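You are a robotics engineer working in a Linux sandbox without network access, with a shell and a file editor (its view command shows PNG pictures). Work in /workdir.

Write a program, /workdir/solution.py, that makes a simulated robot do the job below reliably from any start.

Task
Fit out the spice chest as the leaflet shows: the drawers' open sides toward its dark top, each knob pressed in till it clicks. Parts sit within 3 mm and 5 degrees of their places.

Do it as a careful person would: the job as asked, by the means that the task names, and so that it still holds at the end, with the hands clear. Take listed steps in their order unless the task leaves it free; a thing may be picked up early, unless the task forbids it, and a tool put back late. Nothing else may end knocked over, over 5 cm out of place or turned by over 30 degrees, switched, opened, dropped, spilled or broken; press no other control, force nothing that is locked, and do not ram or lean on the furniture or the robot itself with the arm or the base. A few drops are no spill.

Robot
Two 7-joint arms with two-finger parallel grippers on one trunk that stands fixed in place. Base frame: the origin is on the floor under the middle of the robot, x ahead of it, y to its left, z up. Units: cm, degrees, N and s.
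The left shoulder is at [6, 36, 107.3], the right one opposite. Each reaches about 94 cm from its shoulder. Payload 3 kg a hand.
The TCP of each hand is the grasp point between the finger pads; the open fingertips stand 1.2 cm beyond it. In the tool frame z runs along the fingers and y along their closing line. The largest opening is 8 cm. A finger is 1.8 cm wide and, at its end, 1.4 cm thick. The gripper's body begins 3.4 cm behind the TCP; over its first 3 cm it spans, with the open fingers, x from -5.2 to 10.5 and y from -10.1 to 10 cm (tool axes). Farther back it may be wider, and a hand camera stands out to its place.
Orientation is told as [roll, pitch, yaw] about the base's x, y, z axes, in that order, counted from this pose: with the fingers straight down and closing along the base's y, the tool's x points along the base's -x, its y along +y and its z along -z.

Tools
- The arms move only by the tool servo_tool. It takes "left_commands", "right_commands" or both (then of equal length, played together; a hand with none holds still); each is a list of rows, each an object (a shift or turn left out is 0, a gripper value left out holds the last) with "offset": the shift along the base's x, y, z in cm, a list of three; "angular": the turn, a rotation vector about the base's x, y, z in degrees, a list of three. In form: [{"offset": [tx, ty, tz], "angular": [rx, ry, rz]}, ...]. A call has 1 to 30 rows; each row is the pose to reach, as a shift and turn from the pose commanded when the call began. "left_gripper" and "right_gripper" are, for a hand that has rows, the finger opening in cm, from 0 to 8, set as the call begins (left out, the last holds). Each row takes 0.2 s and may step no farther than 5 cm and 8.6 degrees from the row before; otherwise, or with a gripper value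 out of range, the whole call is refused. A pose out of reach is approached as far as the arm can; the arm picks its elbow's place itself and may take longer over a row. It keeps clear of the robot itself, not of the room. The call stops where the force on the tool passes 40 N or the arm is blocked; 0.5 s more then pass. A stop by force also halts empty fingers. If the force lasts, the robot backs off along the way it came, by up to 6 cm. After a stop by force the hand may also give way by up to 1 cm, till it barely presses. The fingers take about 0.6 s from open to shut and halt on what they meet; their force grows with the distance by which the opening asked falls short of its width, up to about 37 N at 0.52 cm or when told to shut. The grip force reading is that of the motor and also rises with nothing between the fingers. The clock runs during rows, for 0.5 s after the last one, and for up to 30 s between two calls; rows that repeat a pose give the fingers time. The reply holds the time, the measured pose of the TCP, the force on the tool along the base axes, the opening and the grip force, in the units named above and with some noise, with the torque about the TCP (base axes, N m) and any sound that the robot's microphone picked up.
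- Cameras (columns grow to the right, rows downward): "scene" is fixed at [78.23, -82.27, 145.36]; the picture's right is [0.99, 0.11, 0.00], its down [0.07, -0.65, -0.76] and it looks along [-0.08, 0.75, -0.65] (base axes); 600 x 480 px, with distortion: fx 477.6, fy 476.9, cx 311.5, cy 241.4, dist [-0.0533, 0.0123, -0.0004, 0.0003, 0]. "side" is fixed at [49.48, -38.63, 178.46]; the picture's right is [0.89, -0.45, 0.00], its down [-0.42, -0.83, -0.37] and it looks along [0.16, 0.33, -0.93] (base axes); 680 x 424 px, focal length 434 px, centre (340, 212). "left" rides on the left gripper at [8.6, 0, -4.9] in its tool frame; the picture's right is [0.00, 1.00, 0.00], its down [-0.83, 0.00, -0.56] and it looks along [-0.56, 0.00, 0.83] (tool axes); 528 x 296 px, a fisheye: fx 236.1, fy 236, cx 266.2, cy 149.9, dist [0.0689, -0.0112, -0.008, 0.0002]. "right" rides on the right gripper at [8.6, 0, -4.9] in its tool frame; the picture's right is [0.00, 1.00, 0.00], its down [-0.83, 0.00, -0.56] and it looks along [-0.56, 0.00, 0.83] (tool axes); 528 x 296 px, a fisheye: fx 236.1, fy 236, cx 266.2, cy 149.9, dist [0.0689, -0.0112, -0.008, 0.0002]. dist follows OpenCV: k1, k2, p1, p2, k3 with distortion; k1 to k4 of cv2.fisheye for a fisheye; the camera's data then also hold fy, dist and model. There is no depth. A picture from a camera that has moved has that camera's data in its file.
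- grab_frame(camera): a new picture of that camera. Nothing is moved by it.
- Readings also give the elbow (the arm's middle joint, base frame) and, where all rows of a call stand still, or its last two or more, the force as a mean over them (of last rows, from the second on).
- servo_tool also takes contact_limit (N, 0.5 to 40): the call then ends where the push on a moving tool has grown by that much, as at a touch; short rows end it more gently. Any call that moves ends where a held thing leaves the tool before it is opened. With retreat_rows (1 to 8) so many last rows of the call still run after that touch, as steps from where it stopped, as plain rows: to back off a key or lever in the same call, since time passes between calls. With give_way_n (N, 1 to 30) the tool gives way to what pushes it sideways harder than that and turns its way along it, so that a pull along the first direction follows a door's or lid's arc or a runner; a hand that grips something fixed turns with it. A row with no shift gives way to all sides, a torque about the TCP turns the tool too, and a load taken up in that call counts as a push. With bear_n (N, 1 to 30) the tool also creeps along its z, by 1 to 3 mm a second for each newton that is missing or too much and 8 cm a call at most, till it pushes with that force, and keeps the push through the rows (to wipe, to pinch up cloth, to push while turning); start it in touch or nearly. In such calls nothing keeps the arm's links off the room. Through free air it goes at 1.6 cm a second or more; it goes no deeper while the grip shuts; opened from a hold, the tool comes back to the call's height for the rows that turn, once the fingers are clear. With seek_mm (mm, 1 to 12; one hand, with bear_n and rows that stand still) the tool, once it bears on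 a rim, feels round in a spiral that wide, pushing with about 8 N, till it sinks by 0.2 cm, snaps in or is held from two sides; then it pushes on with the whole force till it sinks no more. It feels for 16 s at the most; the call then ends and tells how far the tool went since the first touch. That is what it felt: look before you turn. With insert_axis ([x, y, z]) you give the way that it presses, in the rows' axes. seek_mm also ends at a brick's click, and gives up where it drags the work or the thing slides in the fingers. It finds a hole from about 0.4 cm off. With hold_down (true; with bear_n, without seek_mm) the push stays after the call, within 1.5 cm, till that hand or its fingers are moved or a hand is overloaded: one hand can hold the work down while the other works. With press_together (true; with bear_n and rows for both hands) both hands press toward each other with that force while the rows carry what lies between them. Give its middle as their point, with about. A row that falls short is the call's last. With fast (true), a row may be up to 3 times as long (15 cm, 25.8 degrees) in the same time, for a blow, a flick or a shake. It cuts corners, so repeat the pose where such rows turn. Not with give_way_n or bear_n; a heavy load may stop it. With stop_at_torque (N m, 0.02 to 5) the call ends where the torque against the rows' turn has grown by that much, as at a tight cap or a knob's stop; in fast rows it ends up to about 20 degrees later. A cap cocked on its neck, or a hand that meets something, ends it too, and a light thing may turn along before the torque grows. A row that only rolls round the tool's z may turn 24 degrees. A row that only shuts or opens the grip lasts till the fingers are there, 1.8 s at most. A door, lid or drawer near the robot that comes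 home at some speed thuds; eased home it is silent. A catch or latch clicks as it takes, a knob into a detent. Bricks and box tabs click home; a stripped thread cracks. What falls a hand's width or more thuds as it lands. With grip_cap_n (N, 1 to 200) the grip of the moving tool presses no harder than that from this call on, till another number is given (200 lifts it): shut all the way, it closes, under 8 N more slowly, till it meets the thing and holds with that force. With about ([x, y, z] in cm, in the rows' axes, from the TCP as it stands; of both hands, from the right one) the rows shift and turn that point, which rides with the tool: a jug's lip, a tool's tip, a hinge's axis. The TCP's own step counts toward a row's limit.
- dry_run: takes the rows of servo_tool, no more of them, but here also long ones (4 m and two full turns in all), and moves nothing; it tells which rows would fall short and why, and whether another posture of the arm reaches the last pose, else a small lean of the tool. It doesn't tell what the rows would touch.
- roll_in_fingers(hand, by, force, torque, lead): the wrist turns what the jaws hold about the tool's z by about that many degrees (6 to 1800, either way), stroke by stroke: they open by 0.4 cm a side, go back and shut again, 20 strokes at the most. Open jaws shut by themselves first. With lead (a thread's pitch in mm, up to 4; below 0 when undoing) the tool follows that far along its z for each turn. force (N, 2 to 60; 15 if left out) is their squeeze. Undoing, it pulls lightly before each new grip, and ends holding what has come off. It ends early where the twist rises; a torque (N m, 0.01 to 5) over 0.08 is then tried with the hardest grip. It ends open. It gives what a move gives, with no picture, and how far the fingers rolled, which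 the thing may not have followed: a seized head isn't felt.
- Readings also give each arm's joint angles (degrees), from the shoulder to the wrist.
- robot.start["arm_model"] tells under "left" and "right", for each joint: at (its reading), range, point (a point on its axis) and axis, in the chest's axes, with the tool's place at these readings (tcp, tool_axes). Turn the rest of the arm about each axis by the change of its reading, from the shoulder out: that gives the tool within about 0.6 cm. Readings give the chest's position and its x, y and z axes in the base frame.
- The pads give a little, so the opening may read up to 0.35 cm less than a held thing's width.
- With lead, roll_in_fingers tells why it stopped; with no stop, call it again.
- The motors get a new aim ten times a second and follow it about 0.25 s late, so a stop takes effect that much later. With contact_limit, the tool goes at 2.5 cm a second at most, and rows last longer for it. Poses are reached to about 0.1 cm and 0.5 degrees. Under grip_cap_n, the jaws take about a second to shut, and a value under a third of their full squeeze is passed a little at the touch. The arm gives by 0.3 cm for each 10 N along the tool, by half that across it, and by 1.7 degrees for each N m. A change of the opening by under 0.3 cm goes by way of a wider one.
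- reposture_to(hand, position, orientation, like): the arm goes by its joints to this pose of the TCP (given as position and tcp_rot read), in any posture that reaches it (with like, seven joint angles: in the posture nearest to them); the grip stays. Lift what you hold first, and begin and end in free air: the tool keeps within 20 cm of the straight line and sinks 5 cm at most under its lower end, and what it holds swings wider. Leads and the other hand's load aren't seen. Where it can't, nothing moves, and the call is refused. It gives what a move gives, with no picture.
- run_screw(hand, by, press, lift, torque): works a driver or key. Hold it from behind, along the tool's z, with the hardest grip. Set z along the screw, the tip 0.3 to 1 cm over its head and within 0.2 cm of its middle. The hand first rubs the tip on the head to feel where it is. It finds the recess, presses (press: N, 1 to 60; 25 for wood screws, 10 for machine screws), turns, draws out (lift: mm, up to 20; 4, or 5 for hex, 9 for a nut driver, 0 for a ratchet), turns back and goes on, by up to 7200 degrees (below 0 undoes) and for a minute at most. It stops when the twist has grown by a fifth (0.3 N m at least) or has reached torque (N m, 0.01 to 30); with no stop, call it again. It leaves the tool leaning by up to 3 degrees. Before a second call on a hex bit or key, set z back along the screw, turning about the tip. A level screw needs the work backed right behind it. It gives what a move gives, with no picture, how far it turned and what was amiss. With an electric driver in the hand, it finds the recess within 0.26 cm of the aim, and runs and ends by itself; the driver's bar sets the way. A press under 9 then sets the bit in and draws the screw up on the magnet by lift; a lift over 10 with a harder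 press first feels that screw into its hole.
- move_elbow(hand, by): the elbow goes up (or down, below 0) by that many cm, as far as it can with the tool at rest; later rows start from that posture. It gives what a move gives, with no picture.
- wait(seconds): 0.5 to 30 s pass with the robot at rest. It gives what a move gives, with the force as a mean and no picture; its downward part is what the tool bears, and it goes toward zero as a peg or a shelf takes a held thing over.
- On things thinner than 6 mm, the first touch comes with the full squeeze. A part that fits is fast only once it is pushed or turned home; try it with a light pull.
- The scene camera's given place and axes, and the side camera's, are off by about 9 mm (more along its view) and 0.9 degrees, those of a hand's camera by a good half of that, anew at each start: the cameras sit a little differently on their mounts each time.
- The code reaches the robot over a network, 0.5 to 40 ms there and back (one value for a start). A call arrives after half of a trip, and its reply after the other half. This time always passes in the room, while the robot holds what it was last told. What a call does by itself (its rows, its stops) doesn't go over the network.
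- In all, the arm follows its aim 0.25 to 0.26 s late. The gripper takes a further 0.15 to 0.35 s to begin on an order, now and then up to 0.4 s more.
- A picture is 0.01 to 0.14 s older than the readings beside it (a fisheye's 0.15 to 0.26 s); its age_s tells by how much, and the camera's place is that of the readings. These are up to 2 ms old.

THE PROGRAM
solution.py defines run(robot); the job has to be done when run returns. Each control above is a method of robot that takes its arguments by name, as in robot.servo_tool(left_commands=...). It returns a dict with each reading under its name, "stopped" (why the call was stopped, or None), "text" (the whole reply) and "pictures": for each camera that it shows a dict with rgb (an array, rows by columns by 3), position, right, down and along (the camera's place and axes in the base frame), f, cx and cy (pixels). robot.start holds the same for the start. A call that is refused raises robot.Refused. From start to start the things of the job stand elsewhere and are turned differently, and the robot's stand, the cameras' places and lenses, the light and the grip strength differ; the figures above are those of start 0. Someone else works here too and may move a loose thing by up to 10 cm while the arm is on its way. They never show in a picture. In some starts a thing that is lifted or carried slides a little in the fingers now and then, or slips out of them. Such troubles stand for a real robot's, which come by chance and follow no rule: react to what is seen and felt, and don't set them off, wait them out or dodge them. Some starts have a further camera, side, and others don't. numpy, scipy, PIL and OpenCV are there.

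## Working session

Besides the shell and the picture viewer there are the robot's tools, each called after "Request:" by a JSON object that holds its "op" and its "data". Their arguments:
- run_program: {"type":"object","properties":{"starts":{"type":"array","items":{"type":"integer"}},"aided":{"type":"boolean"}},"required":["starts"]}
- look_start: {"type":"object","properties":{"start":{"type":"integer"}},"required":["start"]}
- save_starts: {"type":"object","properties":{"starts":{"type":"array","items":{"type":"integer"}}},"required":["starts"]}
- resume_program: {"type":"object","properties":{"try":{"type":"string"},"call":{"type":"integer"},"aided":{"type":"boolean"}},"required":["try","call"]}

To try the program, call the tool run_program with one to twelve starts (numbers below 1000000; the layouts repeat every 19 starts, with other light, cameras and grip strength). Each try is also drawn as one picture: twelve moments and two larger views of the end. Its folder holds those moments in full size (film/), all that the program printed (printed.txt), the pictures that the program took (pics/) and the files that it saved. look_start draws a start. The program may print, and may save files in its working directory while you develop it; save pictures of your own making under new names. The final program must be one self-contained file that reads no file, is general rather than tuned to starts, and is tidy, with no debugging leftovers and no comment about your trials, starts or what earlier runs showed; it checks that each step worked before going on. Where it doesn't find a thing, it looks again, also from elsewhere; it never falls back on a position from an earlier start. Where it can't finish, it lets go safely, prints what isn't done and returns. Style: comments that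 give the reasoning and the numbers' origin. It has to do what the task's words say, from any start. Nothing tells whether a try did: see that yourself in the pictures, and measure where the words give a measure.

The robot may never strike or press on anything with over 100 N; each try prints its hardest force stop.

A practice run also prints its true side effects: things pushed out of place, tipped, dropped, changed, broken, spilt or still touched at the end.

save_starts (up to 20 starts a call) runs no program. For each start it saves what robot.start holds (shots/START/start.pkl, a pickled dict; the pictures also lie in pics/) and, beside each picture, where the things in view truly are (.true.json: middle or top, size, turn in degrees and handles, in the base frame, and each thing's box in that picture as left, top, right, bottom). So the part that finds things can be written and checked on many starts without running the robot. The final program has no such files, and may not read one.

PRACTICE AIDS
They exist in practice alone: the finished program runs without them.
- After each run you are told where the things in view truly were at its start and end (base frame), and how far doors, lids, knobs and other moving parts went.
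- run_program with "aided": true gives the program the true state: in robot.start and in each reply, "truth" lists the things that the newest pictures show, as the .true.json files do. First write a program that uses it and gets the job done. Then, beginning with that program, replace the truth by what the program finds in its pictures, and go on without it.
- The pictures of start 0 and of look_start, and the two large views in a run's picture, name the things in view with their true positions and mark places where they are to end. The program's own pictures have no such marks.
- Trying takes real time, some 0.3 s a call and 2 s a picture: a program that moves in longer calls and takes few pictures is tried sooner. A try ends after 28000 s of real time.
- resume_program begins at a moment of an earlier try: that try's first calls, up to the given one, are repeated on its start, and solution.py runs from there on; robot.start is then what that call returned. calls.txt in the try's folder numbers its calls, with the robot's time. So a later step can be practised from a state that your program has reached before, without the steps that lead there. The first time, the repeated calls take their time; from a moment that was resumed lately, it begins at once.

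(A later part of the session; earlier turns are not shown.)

View /workdir/tmp/a.png

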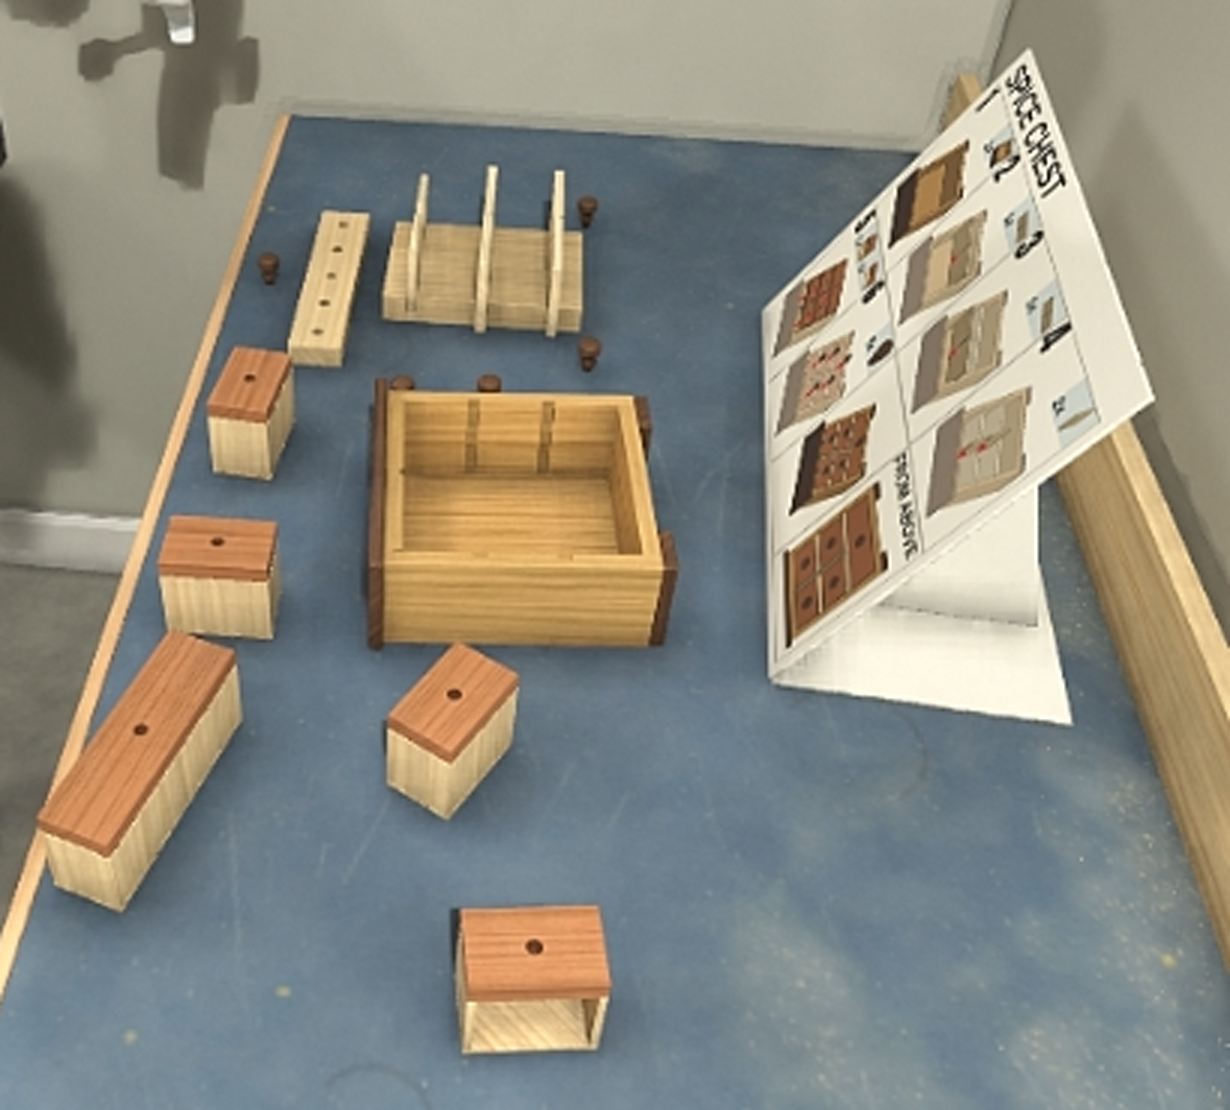

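View /workdir/tmp/b.png

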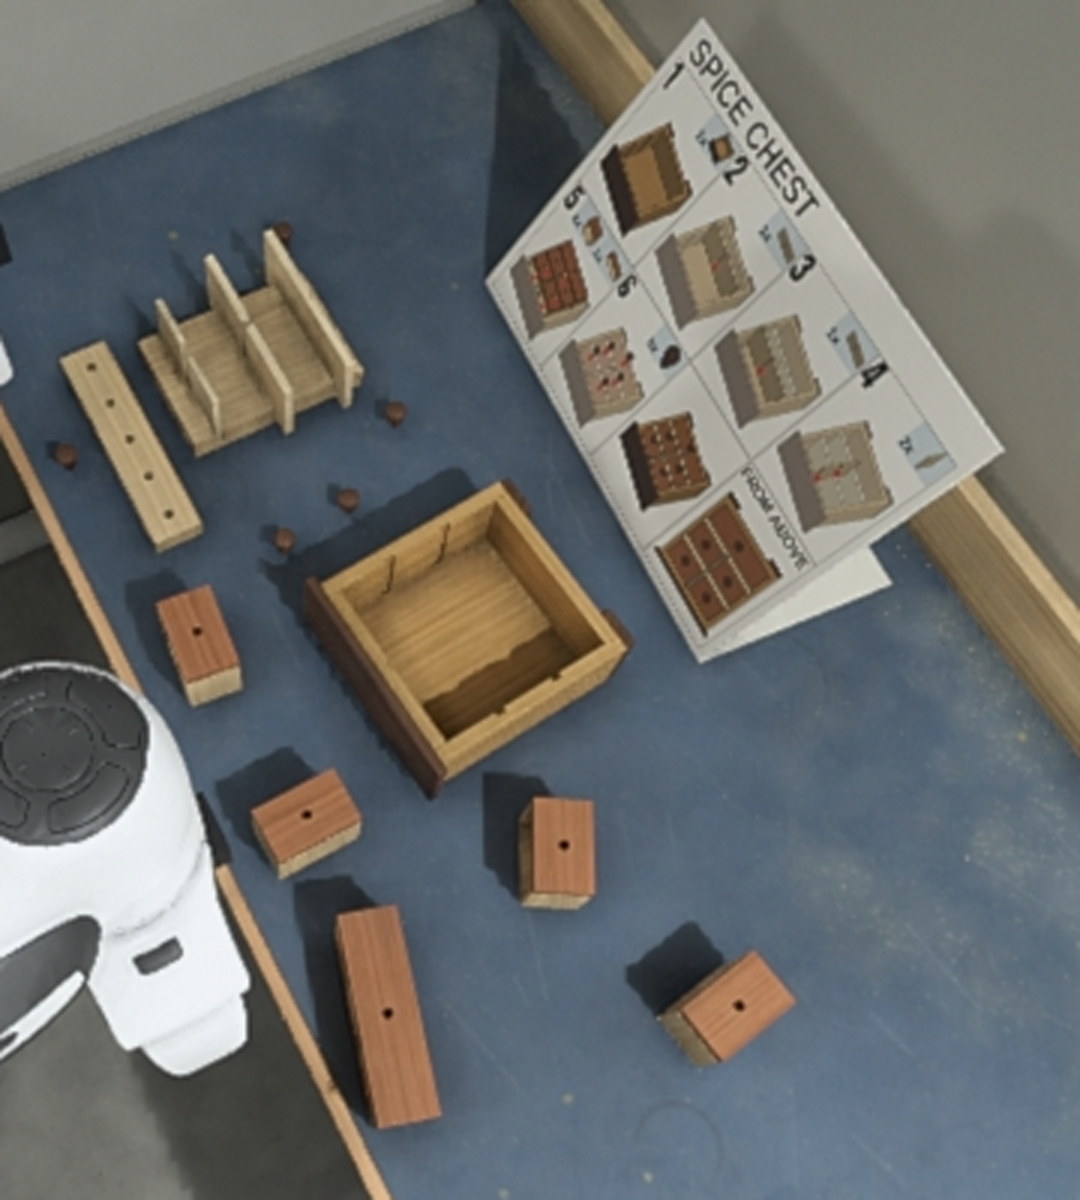

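View /workdir/tmp/c.png

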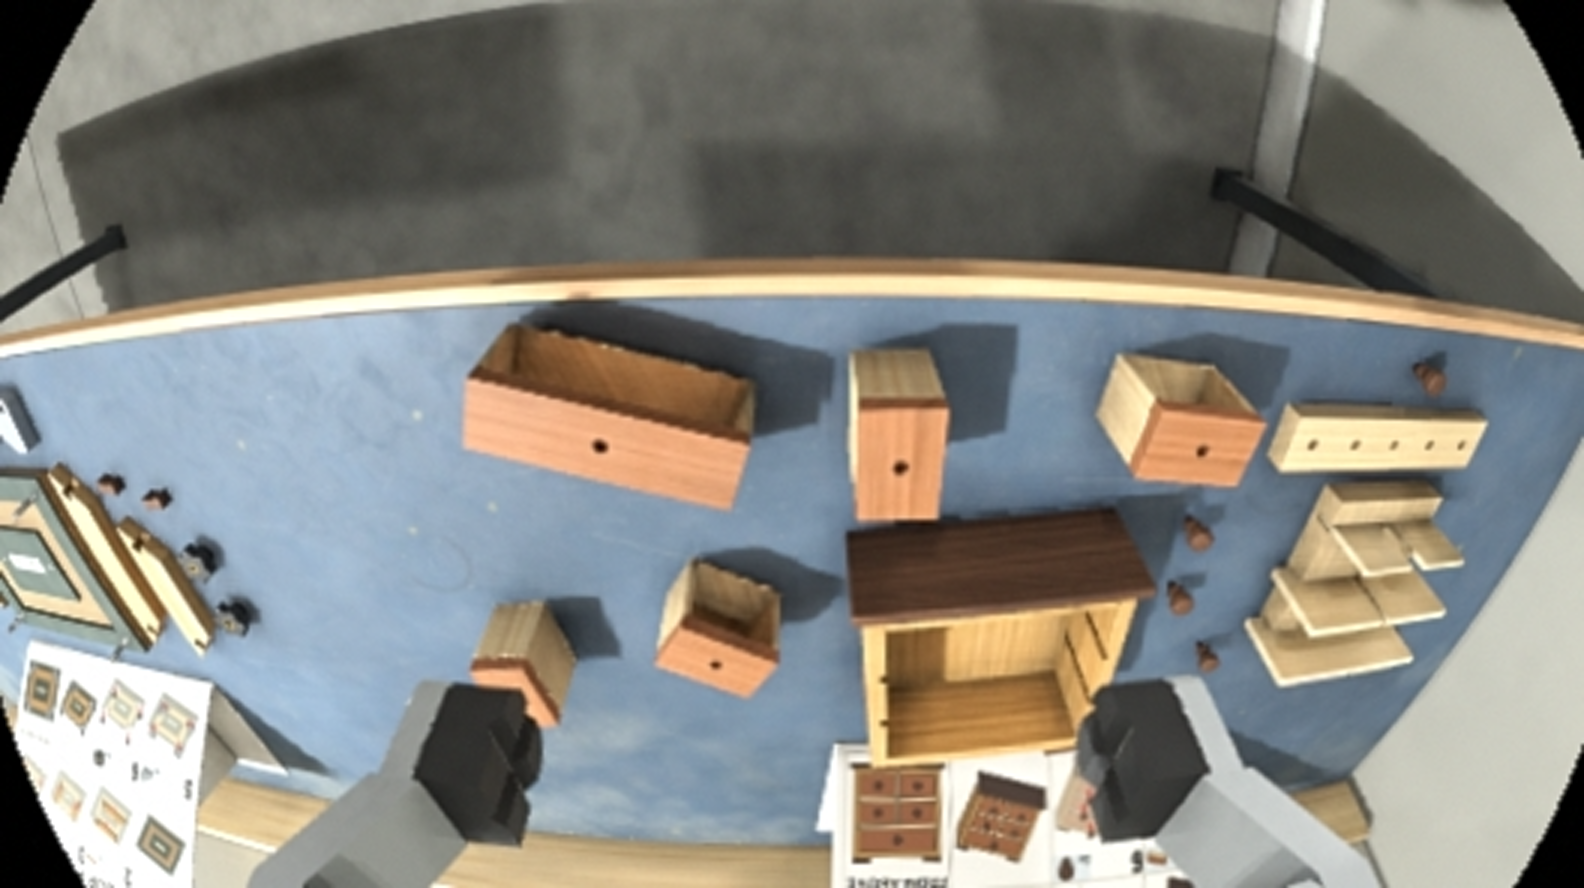

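View /workdir/tmp/d.png

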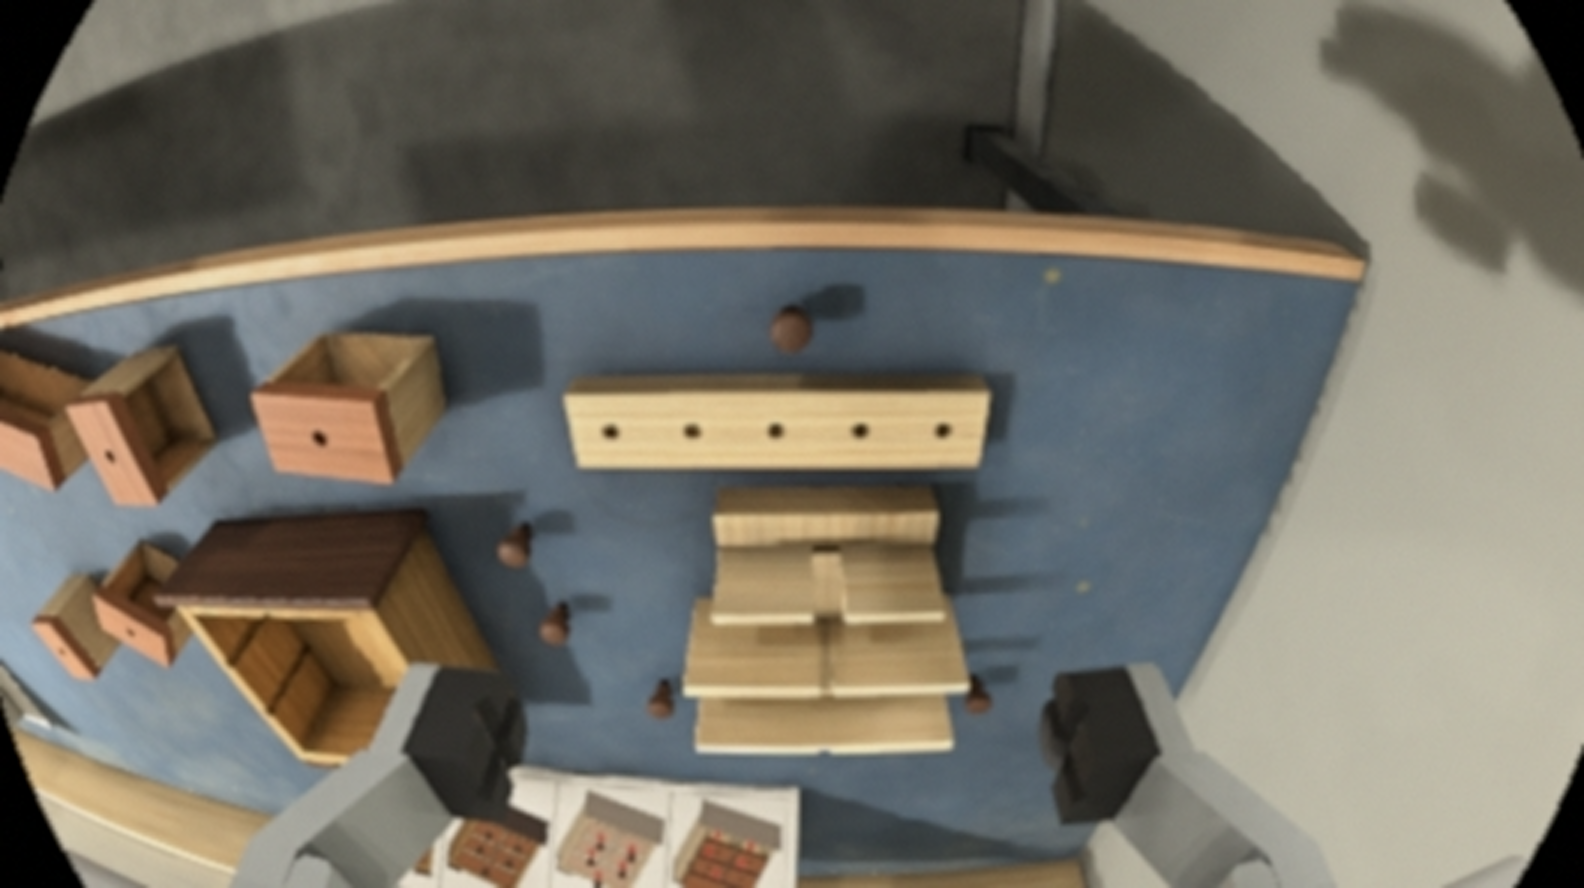

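```bash
cd /workdir; python3 - <<'E'
import cv2,numpy as np
for k,rng in enumerate([range(1,7),range(7,13),range(13,19)]):
    ims=[cv2.imread(f'shots/{s}/pics/000_scene.png') for s in rng]
    print([i.shape for i in ims])
    ims=[cv2.resize(i,(600,480)) for i in ims]
    cv2.imwrite(f'tmp/m{k}.png',np.vstack([np.hstack(ims[:3]),np.hstack(ims[3:])]))
import pickle
for s in range(19):
    d=pickle.load(open(f'shots/{s}/start.pkl','rb'))
    print(s,[(c,p['rgb'].shape,p['f'],p['cx'],p['cy'],p.get('dist')) for c,p in d['pictures'].items() if c in('left','right')], d['left_tcp_rot'],d['right_tcp_rot'])
E
```

```text
[(480, 600, 3), (480, 600, 3), (480, 600, 3), (480, 600, 3), (480, 600, 3), (480, 600, 3)]
[(480, 600, 3), (480, 600, 3), (480, 600, 3), (480, 600, 3), (480, 600, 3), (480, 600, 3)]
[(480, 600, 3), (480, 600, 3), (480, 600, 3), (480, 600, 3), (480, 600, 3), (480, 600, 3)]
0 [('right', (296, 528, 3), 236.1, 266.2, 149.9, array([ 0.0689, -0.0112, -0.008 ,  0.0002])), ('left', (296, 528, 3), 236.1, 266.2, 149.9, array([ 0.0689, -0.0112, -0.008 ,  0.0002]))] [0.0, 0.0, 0.0] [0.0, 0.0, 0.0]
1 [('right', (296, 528, 3), 236.1, 266.2, 149.9, array([ 0.0689, -0.0112, -0.008 ,  0.0002])), ('left', (296, 528, 3), 236.1, 266.2, 149.9, array([ 0.0689, -0.0112, -0.008 ,  0.0002]))] [0.0, 0.0, 0.0] [0.0, 0.0, 0.0]
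2 [('right', (296, 528, 3), 236.1, 266.2, 149.9, array([ 0.0689, -0.0112, -0.008 ,  0.0002])), ('left', (296, 528, 3), 236.1, 266.2, 149.9, array([ 0.0689, -0.0112, -0.008 ,  0.0002]))] [0.0, 0.0, 0.0] [0.0, 0.0, 0.0]
3 [('right', (296, 528, 3), 236.1, 266.2, 149.9, array([ 0.0689, -0.0112, -0.008 ,  0.0002])), ('left', (296, 528, 3), 236.1, 266.2, 149.9, array([ 0.0689, -0.0112, -0.008 ,  0.0002]))] [0.0, 0.0, 0.0] [0.0, 0.0, 0.0]
4 [('right', (296, 528, 3), 236.1, 266.2, 149.9, array([ 0.0689, -0.0112, -0.008 ,  0.0002])), ('left', (296, 528, 3), 236.1, 266.2, 149.9, array([ 0.0689, -0.0112, -0.008 ,  0.0002]))] [0.0, 0.0, 0.0] [0.0, 0.0, 0.0]
5 [('right', (296, 528, 3), 236.1, 266.2, 149.9, array([ 0.0689, -0.0112, -0.008 ,  0.0002])), ('left', (296, 528, 3), 236.1, 266.2, 149.9, array([ 0.0689, -0.0112, -0.008 ,  0.0002]))] [0.0, 0.0, -0.1] [0.0, 0.0, 0.0]
6 [('right', (296, 528, 3), 236.1, 266.2, 149.9, array([ 0.0689, -0.0112, -0.008 ,  0.0002])), ('left', (296, 528, 3), 236.1, 266.2, 149.9, array([ 0.0689, -0.0112, -0.008 ,  0.0002]))] [0.0, 0.0, 0.0] [0.0, 0.0, 0.0]
7 [('right', (296, 528, 3), 236.1, 266.2, 149.9, array([ 0.0689, -0.0112, -0.008 ,  0.0002])), ('left', (296, 528, 3), 236.1, 266.2, 149.9, array([ 0.0689, -0.0112, -0.008 ,  0.0002]))] [0.0, 0.0, 0.0] [0.0, 0.0, 0.0]
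8 [('right', (296, 528, 3), 236.1, 266.2, 149.9, array([ 0.0689, -0.0112, -0.008 ,  0.0002])), ('left', (296, 528, 3), 236.1, 266.2, 149.9, array([ 0.0689, -0.0112, -0.008 ,  0.0002]))] [0.0, 0.0, 0.0] [0.0, 0.0, 0.0]
9 [('right', (296, 528, 3), 236.1, 266.2, 149.9, array([ 0.0689, -0.0112, -0.008 ,  0.0002])), ('left', (296, 528, 3), 236.1, 266.2, 149.9, array([ 0.0689, -0.0112, -0.008 ,  0.0002]))] [0.0, 0.0, 0.0] [0.0, 0.0, 0.0]
10 [('right', (296, 528, 3), 236.1, 266.2, 149.9, array([ 0.0689, -0.0112, -0.008 ,  0.0002])), ('left', (296, 528, 3), 236.1, 266.2, 149.9, array([ 0.0689, -0.0112, -0.008 ,  0.0002]))] [0.0, 0.0, 0.0] [0.0, 0.0, 0.0]
11 [('right', (296, 528, 3), 236.1, 266.2, 149.9, array([ 0.0689, -0.0112, -0.008 ,  0.0002])), ('left', (296, 528, 3), 236.1, 266.2, 149.9, array([ 0.0689, -0.0112, -0.008 ,  0.0002]))] [0.0, 0.0, 0.0] [0.0, 0.0, 0.0]
12 [('right', (296, 528, 3), 236.1, 266.2, 149.9, array([ 0.0689, -0.0112, -0.008 ,  0.0002])), ('left', (296, 528, 3), 236.1, 266.2, 149.9, array([ 0.0689, -0.0112, -0.008 ,  0.0002]))] [0.0, 0.0, 0.0] [0.0, 0.0, 0.0]
13 [('right', (296, 528, 3), 236.1, 266.2, 149.9, array([ 0.0689, -0.0112, -0.008 ,  0.0002])), ('left', (296, 528, 3), 236.1, 266.2, 149.9, array([ 0.0689, -0.0112, -0.008 ,  0.0002]))] [0.0, 0.0, 0.0] [0.0, 0.0, 0.0]
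14 [('right', (296, 528, 3), 236.1, 266.2, 149.9, array([ 0.0689, -0.0112, -0.008 ,  0.0002])), ('left', (296, 528, 3), 236.1, 266.2, 149.9, array([ 0.0689, -0.0112, -0.008 ,  0.0002]))] [0.0, 0.0, 0.0] [0.0, 0.0, 0.0]
15 [('right', (296, 528, 3), 236.1, 266.2, 149.9, array([ 0.0689, -0.0112, -0.008 ,  0.0002])), ('left', (296, 528, 3), 236.1, 266.2, 149.9, array([ 0.0689, -0.0112, -0.008 ,  0.0002]))] [0.0, 0.0, 0.0] [0.0, 0.0, 0.0]
16 [('right', (296, 528, 3), 236.1, 266.2, 149.9, array([ 0.0689, -0.0112, -0.008 ,  0.0002])), ('left', (296, 528, 3), 236.1, 266.2, 149.9, array([ 0.0689, -0.0112, -0.008 ,  0.0002]))] [0.0, 0.0, 0.0] [0.0, 0.0, 0.0]
17 [('right', (296, 528, 3), 236.1, 266.2, 149.9, array([ 0.0689, -0.0112, -0.008 ,  0.0002])), ('left', (296, 528, 3), 236.1, 266.2, 149.9, array([ 0.0689, -0.0112, -0.008 ,  0.0002]))] [0.0, 0.0, 0.0] [0.0, 0.0, 0.0]
18 [('right', (296, 528, 3), 236.1, 266.2, 149.9, array([ 0.0689, -0.0112, -0.008 ,  0.0002])), ('left', (296, 528, 3), 236.1, 266.2, 149.9, array([ 0.0689, -0.0112, -0.008 ,  0.0002]))] [0.0, 0.0, 0.0] [0.0, 0.0, 0.0]
```

View /workdir/tmp/m0.png

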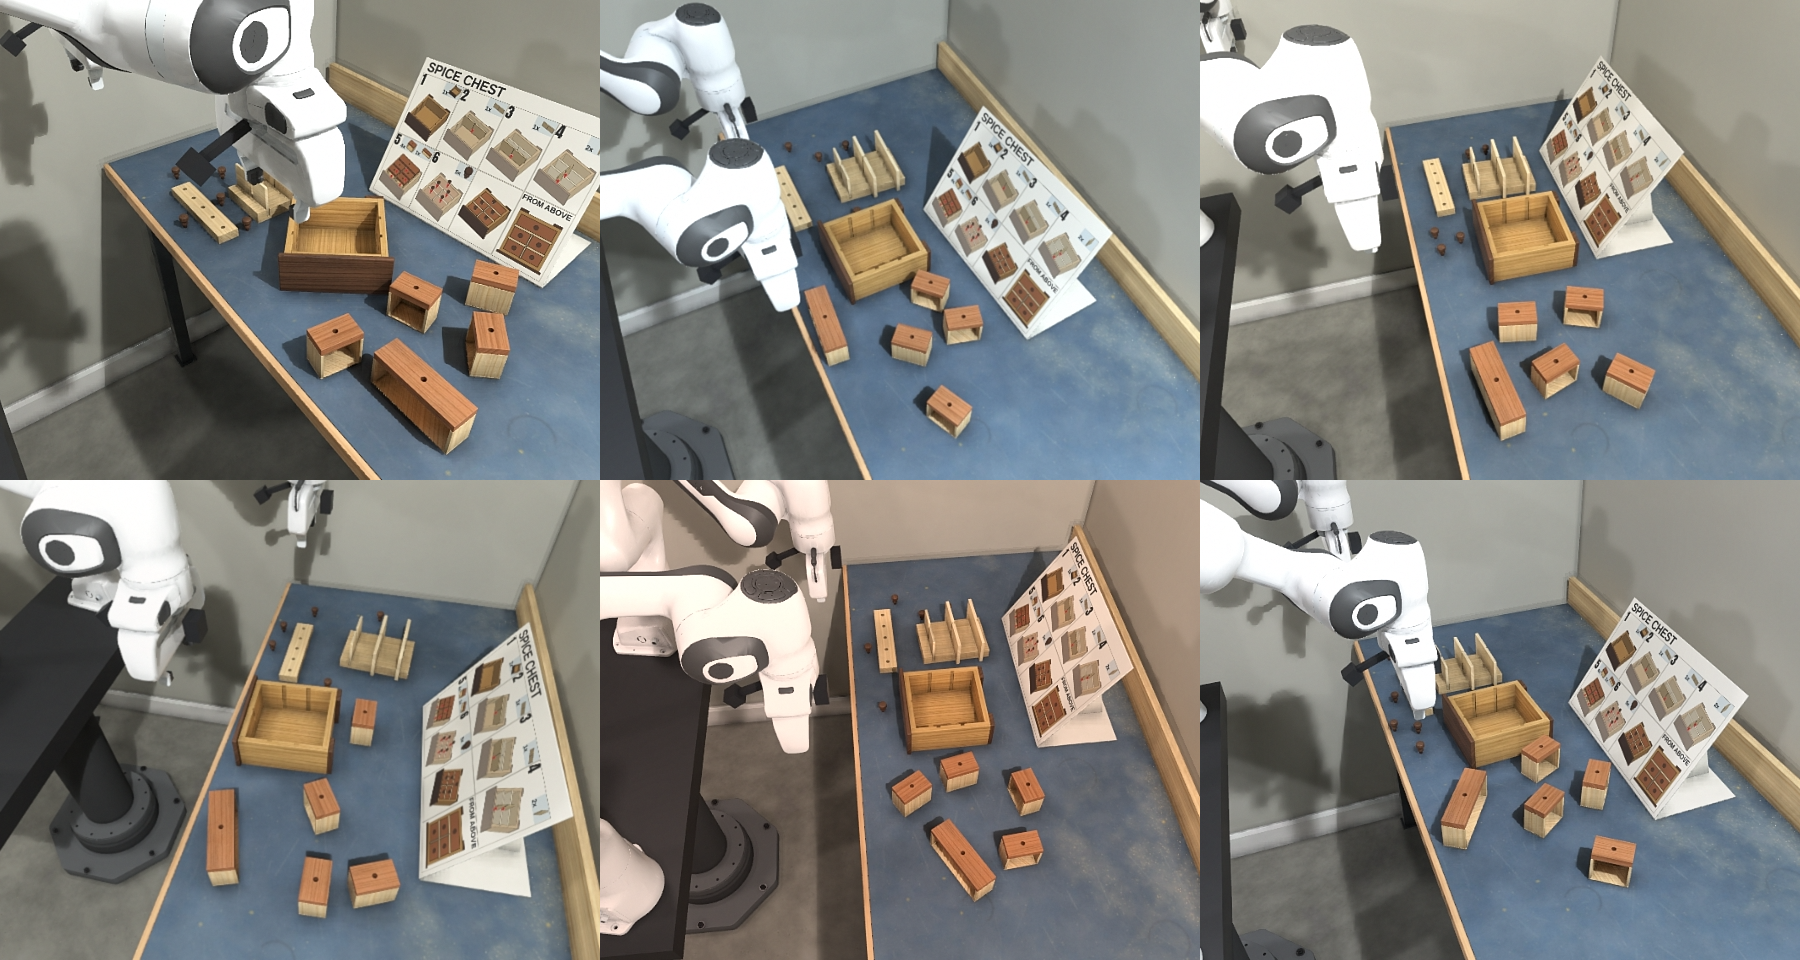

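View /workdir/tmp/m1.png

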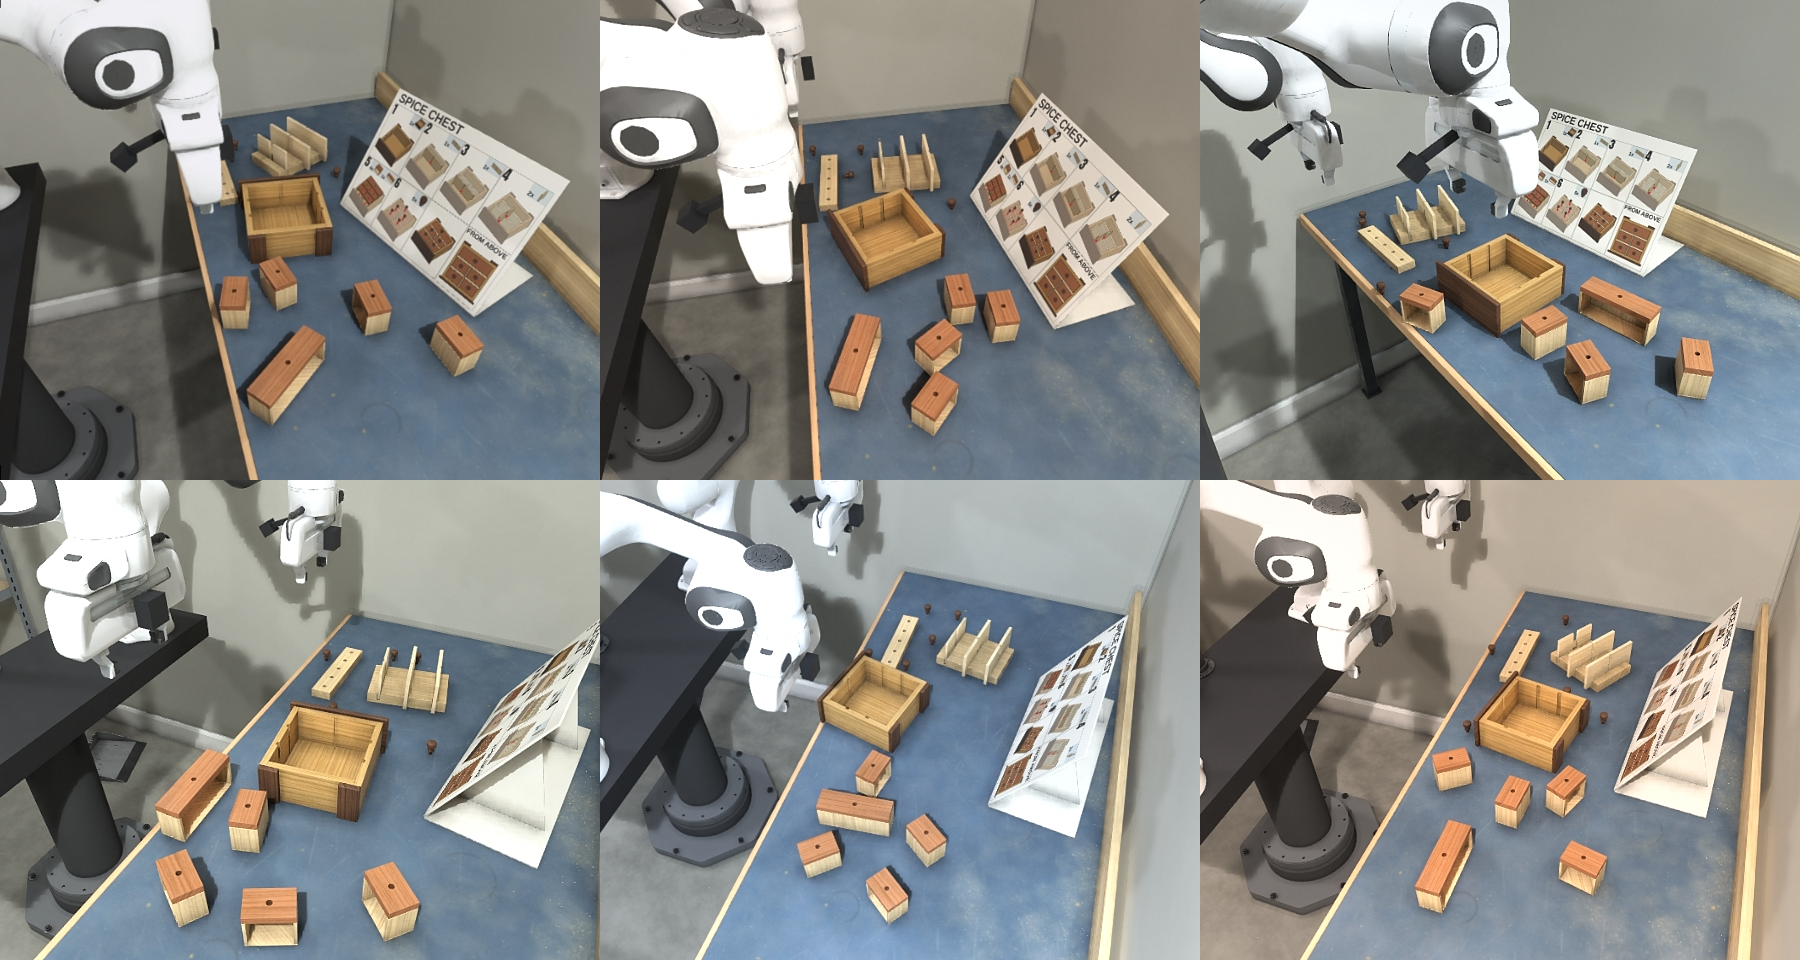

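View /workdir/tmp/m2.png

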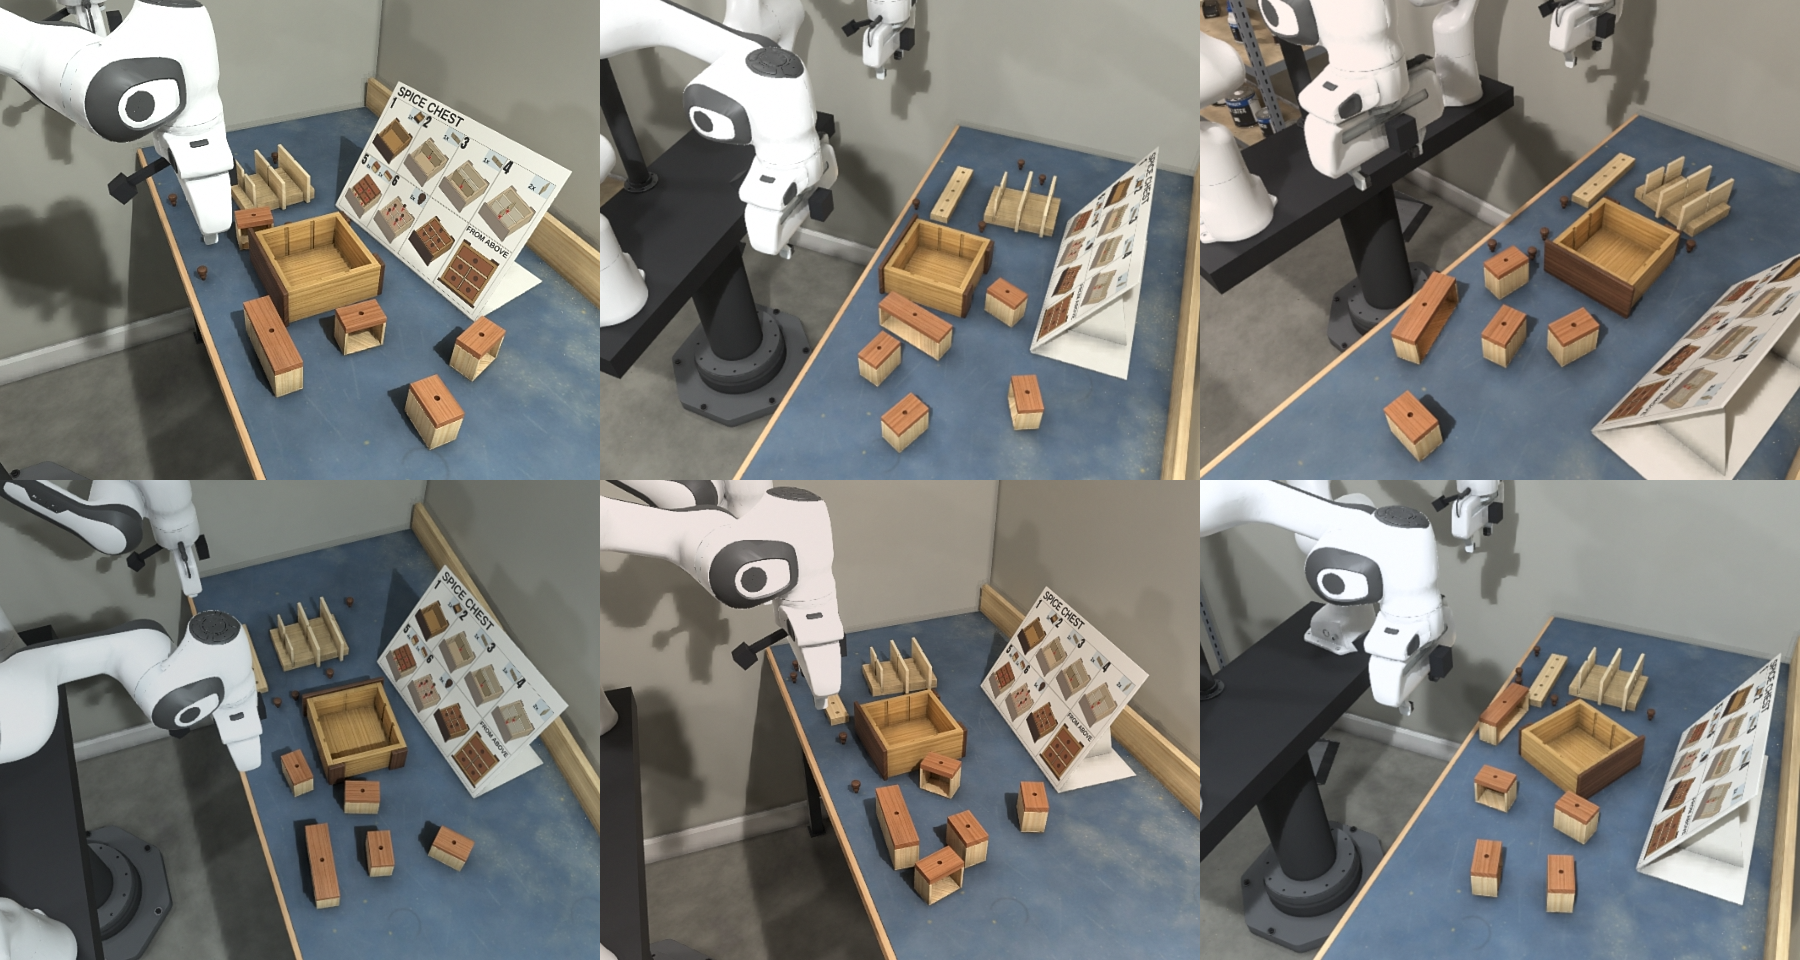

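```bash
cd /workdir; cat > solution.py <<'E'
import numpy as np, pickle, os, sys, time
from scipy.spatial.transform import Rotation as Rot
R0=np.diag([-1.,1,-1])
def rot(rpy): return Rot.from_euler('xyz',rpy,degrees=True).as_matrix()@R0
class H:
    def __init__(s,robot):
        s.r=robot; s.last=robot.start; s.log=[]
        s.p={h:np.array(s.last[h+'_position']) for h in('left','right')}
        s.R={h:rot(s.last[h+'_tcp_rot']) for h in('left','right')}
    def move(s,h,p,R,grip=None,**kw):
        d=np.array(p,float)-s.p[h]; w=Rot.from_matrix(R@s.R[h].T).as_rotvec(degrees=True)
        n=int(max(1,np.ceil(np.linalg.norm(d)/4),np.ceil(np.linalg.norm(w)/7)))
        rows=[dict(offset=(d*k/n).tolist(),angular=(w*k/n).tolist()) for k in list(range(1,n+1))+[n]]
        a={h+'_commands':rows}
        if grip is not None: a[h+'_gripper']=grip
        s.last=s.r.servo_tool(**a,**kw)
        q=np.array(s.last[h+'_position'])
        print(h,np.round(p,2),'->',q,s.last[h+'_tcp_rot'],s.last['stopped'],list(s.last.get('pictures',{})))
        s.p[h]=np.array(p,float); s.R[h]=R
        if s.last['stopped'] or np.linalg.norm(q-p)>0.5:
            print(s.last['text']); s.p[h]=q; s.R[h]=rot(s.last[h+'_tcp_rot'])
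    def pic(s,c):
        r=s.r.grab_frame(camera=c); s.log.append((dict(s.last),dict(r)))
        return r
def run(robot):
    print(os.getcwd(),sys.version,os.listdir('.'))
    h=H(robot)
    h.move('right',[60,-10,100],rot([0,0,0])); print(h.last['text']); r=h.pic('right'); print(r)
    h.move('right',[75,-10,100],rot([0,-25,0])); h.pic('right')
    h.move('right',[82,-8,104],rot([0,-35,0])); h.pic('right')
    h.move('right',[75,-7,95],rot([0,0,0])); h.pic('right')
    h.move('right',[70,-7,98],rot([0,25,0])); h.pic('right')
    h.move('right',[68,-7,92],rot([0,25,0])); h.pic('right')
    h.move('right',[68,-7,92],rot([0,15,90])); h.pic('right')
    h.move('right',[68,-7,92],rot([0,15,-90])); h.pic('right')
    h.move('right',[68,-30,95],rot([0,0,0])); h.pic('right')
    h.move('right',[72,-25,88],rot([0,0,0])); h.pic('right')
    h.move('right',[55,-30,105],rot([0,0,0]))
    h.move('left',[78,23,95],rot([0,0,0])); h.pic('left')
    h.move('left',[80,23,88],rot([0,0,0])); h.pic('left')
    h.move('left',[76,23,92],rot([0,0,-90])); h.pic('left')
    h.move('left',[70,30,92],rot([0,0,0]))
    h.move('left',[57.5,28.9,82],rot([0,0,0])); h.pic('left')
    h.move('left',[53.5,28.9,81],rot([0,-30,0])); h.pic('left')
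    h.move('left',[60,20,100],rot([0,0,0]))
    h.move('left',[80,12,104],rot([0,-35,0])); h.pic('left')
    print(robot.dry_run(left_commands=[dict(offset=[20,0,0])]))
    pickle.dump(h.log,open('log.pkl','wb'))
E
```

```text
(no output)
```

Request:
{"op": "run_program", "data": {"starts": [4], "aided": true}}

```text
start 4: the program ran to its end; ended at 43 s after 36 calls; force stops 0; side effects: none; picture: runs/002_start4/film.png
truly, at the start (base frame, cm): spice chest case middle [67.5, -6.9, 78.1], turned 93.0 degrees; one-groove shelf middle [89.4, 22.8, 78.2], turned -95.0 degrees; two-groove shelf middle [83.5, 23.3, 78.2], turned -95.0 degrees; divider middle [77.8, 27.1, 78.2], turned -95.0 degrees; divider middle [77.2, 20.6, 78.2], turned -95.0 degrees; wide drawer middle [61.6, -34.5, 77.5], turned -73.0 degrees; small drawer middle [77.4, -25.1, 77.5], turned 120.0 degrees; small drawer middle [79.2, -40.5, 77.5], turned 92.0 degrees; small drawer middle [82.7, -2.8, 77.5], turned 90.0 degrees; small drawer middle [88.4, -38.1, 77.5], turned 22.0 degrees; drawer knob middle [82.6, 39.0, 75.5], turned 5.0 degrees; drawer knob middle [56.5, 20.6, 75.5], turned -56.0 degrees; drawer knob middle [64.4, 37.3, 75.5], turned 39.0 degrees; drawer knob middle [57.5, 28.9, 75.5], turned -22.0 degrees; drawer knob middle [72.8, 9.4, 75.5], turned 115.0 degrees; knob rack middle [63.0, 20.5, 74.9], turned -90.0 degrees
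truly, at the end (base frame, cm): spice chest case middle [67.5, -6.9, 78.1], turned 93.0 degrees; one-groove shelf middle [89.4, 22.8, 78.2], turned -95.0 degrees; two-groove shelf middle [83.5, 23.3, 78.2], turned -95.0 degrees; divider middle [77.8, 27.1, 78.2], turned -95.0 degrees; divider middle [77.2, 20.6, 78.2], turned -95.0 degrees; wide drawer middle [61.6, -34.5, 77.5], turned -73.0 degrees; small drawer middle [77.4, -25.1, 77.5], turned 120.0 degrees; small drawer middle [79.2, -40.5, 77.5], turned 92.0 degrees; small drawer middle [82.7, -2.8, 77.5], turned 90.0 degrees; small drawer middle [88.4, -38.1, 77.5], turned 22.0 degrees; drawer knob middle [82.6, 39.0, 75.5], turned 5.0 degrees; drawer knob middle [56.5, 20.6, 75.5], turned -56.0 degrees; drawer knob middle [64.4, 37.3, 75.5], turned 39.0 degrees; drawer knob middle [57.5, 28.9, 75.5], turned -22.0 degrees; drawer knob middle [72.8, 9.4, 75.5], turned 115.0 degrees; shelf rest middle [83.5, 23.3, 75.2], turned -95.0 degrees
 []
{'stopped': None, 'text': 'left hand would fall short: row 1 (row 1: the arm is stretched; short by 7.3 cm and 0.0 degrees; no clear posture reaches the last pose from here)', 'left hand would fall short': 'row 1 (row 1: the arm is stretched; short by 7.3 cm and 0.0 degrees; no clear posture reaches the last pose from here)', 'truth': [{'name': 'spice chest case', 'centre': [67.5, -6.9, 78.1], 'size': [19.4, 19.8, 8.3], 'yaw': 93.0, 'tilt': 0, 'foot_top_z': [74.0, 82.3]}, {'name': 'one-groove shelf', 'centre': [89.4, 22.8, 78.2], 'size': [15.9, 0.8, 7.0], 'yaw': -95.0, 'tilt': 0, 'foot_top_z': [74.7, 81.7]}, {'name': 'two-groove shelf', 'centre': [83.5, 23.3, 78.2], 'size': [15.9, 0.8, 7.0], 'yaw': -95.0, 'tilt': 0, 'foot_top_z': [74.7, 81.7]}, {'name': 'divider', 'centre':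 [77.8, 27.1, 78.2], 'size': [5.0, 0.6, 7.0], 'yaw': -95.0, 'tilt': 0, 'foot_top_z': [74.7, 81.7]}, {'name': 'divider', 'centre': [77.2, 20.6, 78.2], 'size': [5.0, 0.6, 7.0], 'yaw': -95.0, 'tilt': 0, 'foot_top_z': [74.7, 81.7]}, {'name': 'wide drawer', 'centre': [61.6, -34.5, 77.5], 'size': [15.0, 4.5, 7.0], 'yaw': -73.0, 'tilt': 0, 'foot_top_z': [74.0, 81.0]}, {'name': 'small drawer', 'centre': [77.4, -25.1, 77.5], 'size': [7.1, 4.5, 7.0], 'yaw': 120.0, 'tilt': 0, 'foot_top_z': [74.0, 81.0]}, {'name': 'small drawer', 'centre': [79.2, -40.5, 77.5], 'size': [7.1, 4.5, 7.0], 'yaw': 92.0, 'tilt': 0, 'foot_top_z': [74.0, 81.0]}, {'name': 'small drawer', 'centre': [82.7, -2.8, 77.5], 'size': [7.1, 4.5, 7.0], 'yaw': 90.0, 'tilt': 0, 'foot_top_z': [74.0, 81.0]}, {'name': 'small drawer', 'centre': [88.4, -38.1, 77.5], 'size': [7.1, 4.5, 7.0], 'yaw': 22.0, 'tilt': 0, 'foot_top_z': [74.0, 81.0]}, {'name': 'drawer knob', 'centre': [82.6, 39.0, 75.5], 'size': [1.9, 1.9, 3.0], 'yaw': 5.0, 'tilt': 0, 'foot_top_z': [74.0, 77.0]}, {'name': 'drawer knob', 'centre': [56.5, 20.6, 75.5], 'size': [1.9, 1.9, 3.0], 'yaw': -56.0, 'tilt': 0, 'foot_top_z': [74.0, 77.0]}, {'name': 'drawer knob', 'centre': [64.4, 37.3, 75.5], 'size': [1.9, 1.9, 3.0], 'yaw': 39.0, 'tilt': 0, 'foot_top_z': [74.0, 77.0]}, {'name': 'drawer knob', 'centre': [57.5, 28.9, 75.5], 'size': [1.9, 1.9, 3.0], 'yaw': -22.0, 'tilt': 0, 'foot_top_z': [74.0, 77.0]}, {'name': 'drawer knob', 'centre': [72.8, 9.4, 75.5], 'size': [1.9, 1.9, 3.0], 'yaw': 115.0, 'tilt': 0, 'foot_top_z': [74.0, 77.0]}, {'name': 'shelf rest', 'centre': [83.5, 23.3, 75.2], 'size': [12.0, 17.0, 2.5], 'yaw': -95.0, 'tilt': 0, 'foot_top_z': [74.0, 76.5]}], 'pictures': {}}
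```

```bash
cd /workdir; ls -R runs | head -80; cut -c1-400 runs/002_start4/printed.txt | head -70; cat runs/002_start4/calls.txt | cut -c1-200| head
```

```text
runs:
002_start4

runs/002_start4:
calls.txt
film
film.png
log.pkl
pics
printed.txt
solution.py

runs/002_start4/film:
00_0s.png
01_6s.png
02_6s.png
03_12s.png
04_18s.png
05_25s.png
06_25s.png
07_32s.png
08_37s.png
09_43s.png
10_43s.png
11_43s.png

runs/002_start4/pics:
000_left.json
000_left.png
000_right.json
000_right.png
000_scene.json
000_scene.png
000_side.json
000_side.png
002_right.json
002_right.png
004_right.json
004_right.png
006_right.json
006_right.png
009_right.json
009_right.png
011_right.json
011_right.png
013_right.json
013_right.png
016_right.json
016_right.png
019_right.json
019_right.png
021_right.json
021_right.png
023_right.json
023_right.png
027_left.json
027_left.png
029_left.json
029_left.png
032_left.json
032_left.png
036_left.json
036_left.png
038_left.json
038_left.png
042_left.json
042_left.png
/workdir/runs/002_start4 3.13.15 (main, Aug  5 2026, 12:25:43) [GCC 15.3.0] ['.link', 'solution.py', 'printed.txt', 'pics']
right [ 60 -10 100] -> [ 60.06 -10.04 100.11] [-0.1, 0.1, 0.0] None []
time: 1.6
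left_position: [64.79, 23.74, 106.1]
left_tcp_rot: [0.0, 0.0, 0.0]
left_force: [-0.7, -0.3, 0.2]
left_torque: [0.0, -0.01, -0.01]
left_opening: 7.99
left_gripper_force: 0.0
left_joint angles: [7.5, 9.5, 4.6, 107.8, -0.9, 62.7, 12.4]
left_elbow: [19.12, 33.56, 137.04]
right_position: [60.06, -10.04, 100.11]
right_tcp_rot: [-0.1, 0.1, 0.0]
right_force: [0.1, 0.1, -0.7]
right_torque: [0.01, 0.0, 0.0]
right_opening: 8.0
right_gripper_force: 0.0
right_joint angles: [16.9, 13.0, 9.3, 112.4, -2.6, 54.9, 27.4]
right_elbow: [20.03, -30.15, 136.16]
right joints allow a turn about the tool's z of: [90.0, -240.0]
chest position: [0.01, 0.0, 107.29]
chest axes: [[1.0, 0.0001, 0.0], [-0.0001, 1.0, 0.0], [0.0, 0.0, 1.0]]
{'stopped': None, 'text': 'taken', 'taken': '', 'truth': [{'name': 'spice chest case', 'centre': [67.5, -6.9, 78.1], 'size': [19.4, 19.8, 8.3], 'yaw': 93.0, 'tilt': 0, 'foot_top_z': [74.0, 82.3]}, {'name': 'one-groove shelf', 'centre': [89.4, 22.8, 78.2], 'size': [15.9, 0.8, 7.0], 'yaw': -95.0, 'tilt': 0, 'foot_top_z': [74.7, 81.7]}, {'name': 'two-groove shelf', 'centre': [83.5, 23.3, 78.2], 'size
        [1, 1, 1],
        [0, 0, 0],
        ...,
        [1, 1, 1],
        [0, 0, 0],
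        [0, 0, 0]],

       [[0, 0, 0],
        [0, 0, 0],
        [0, 0, 0],
        ...,
        [0, 0, 0],
        [0, 0, 0],
        [0, 0, 0]],

       [[0, 0, 0],
        [0, 0, 0],
        [1, 1, 1],
        ...,
        [0, 0, 0],
        [0, 0, 0],
        [0, 0, 0]],

       ...,

       [[0, 0, 0],
        [0, 0, 0],
        [0, 0, 1],
        ...,
        [0, 1, 0],
        [0, 0, 0],
        [1, 2, 1]],

       [[0, 1, 0],
        [0, 0, 0],
        [0, 0, 0],
        ...,
        [0, 1, 0],
        [0, 1, 0],
        [0, 0, 0]],

       [[0, 1, 0],
        [1, 1, 1],
        [0, 0, 0],
        ...,
        [0, 0, 0],
        [0, 1, 0],
1 1.6 s servo_tool
2 1.6 s grab_frame
3 3.1 s servo_tool
4 3.2 s grab_frame
5 4.5 s servo_tool
6 4.5 s grab_frame
7 6.3 s servo_tool
8 6.3 s grab_frame
9 7.8 s servo_tool
10 7.8 s grab_frame
```

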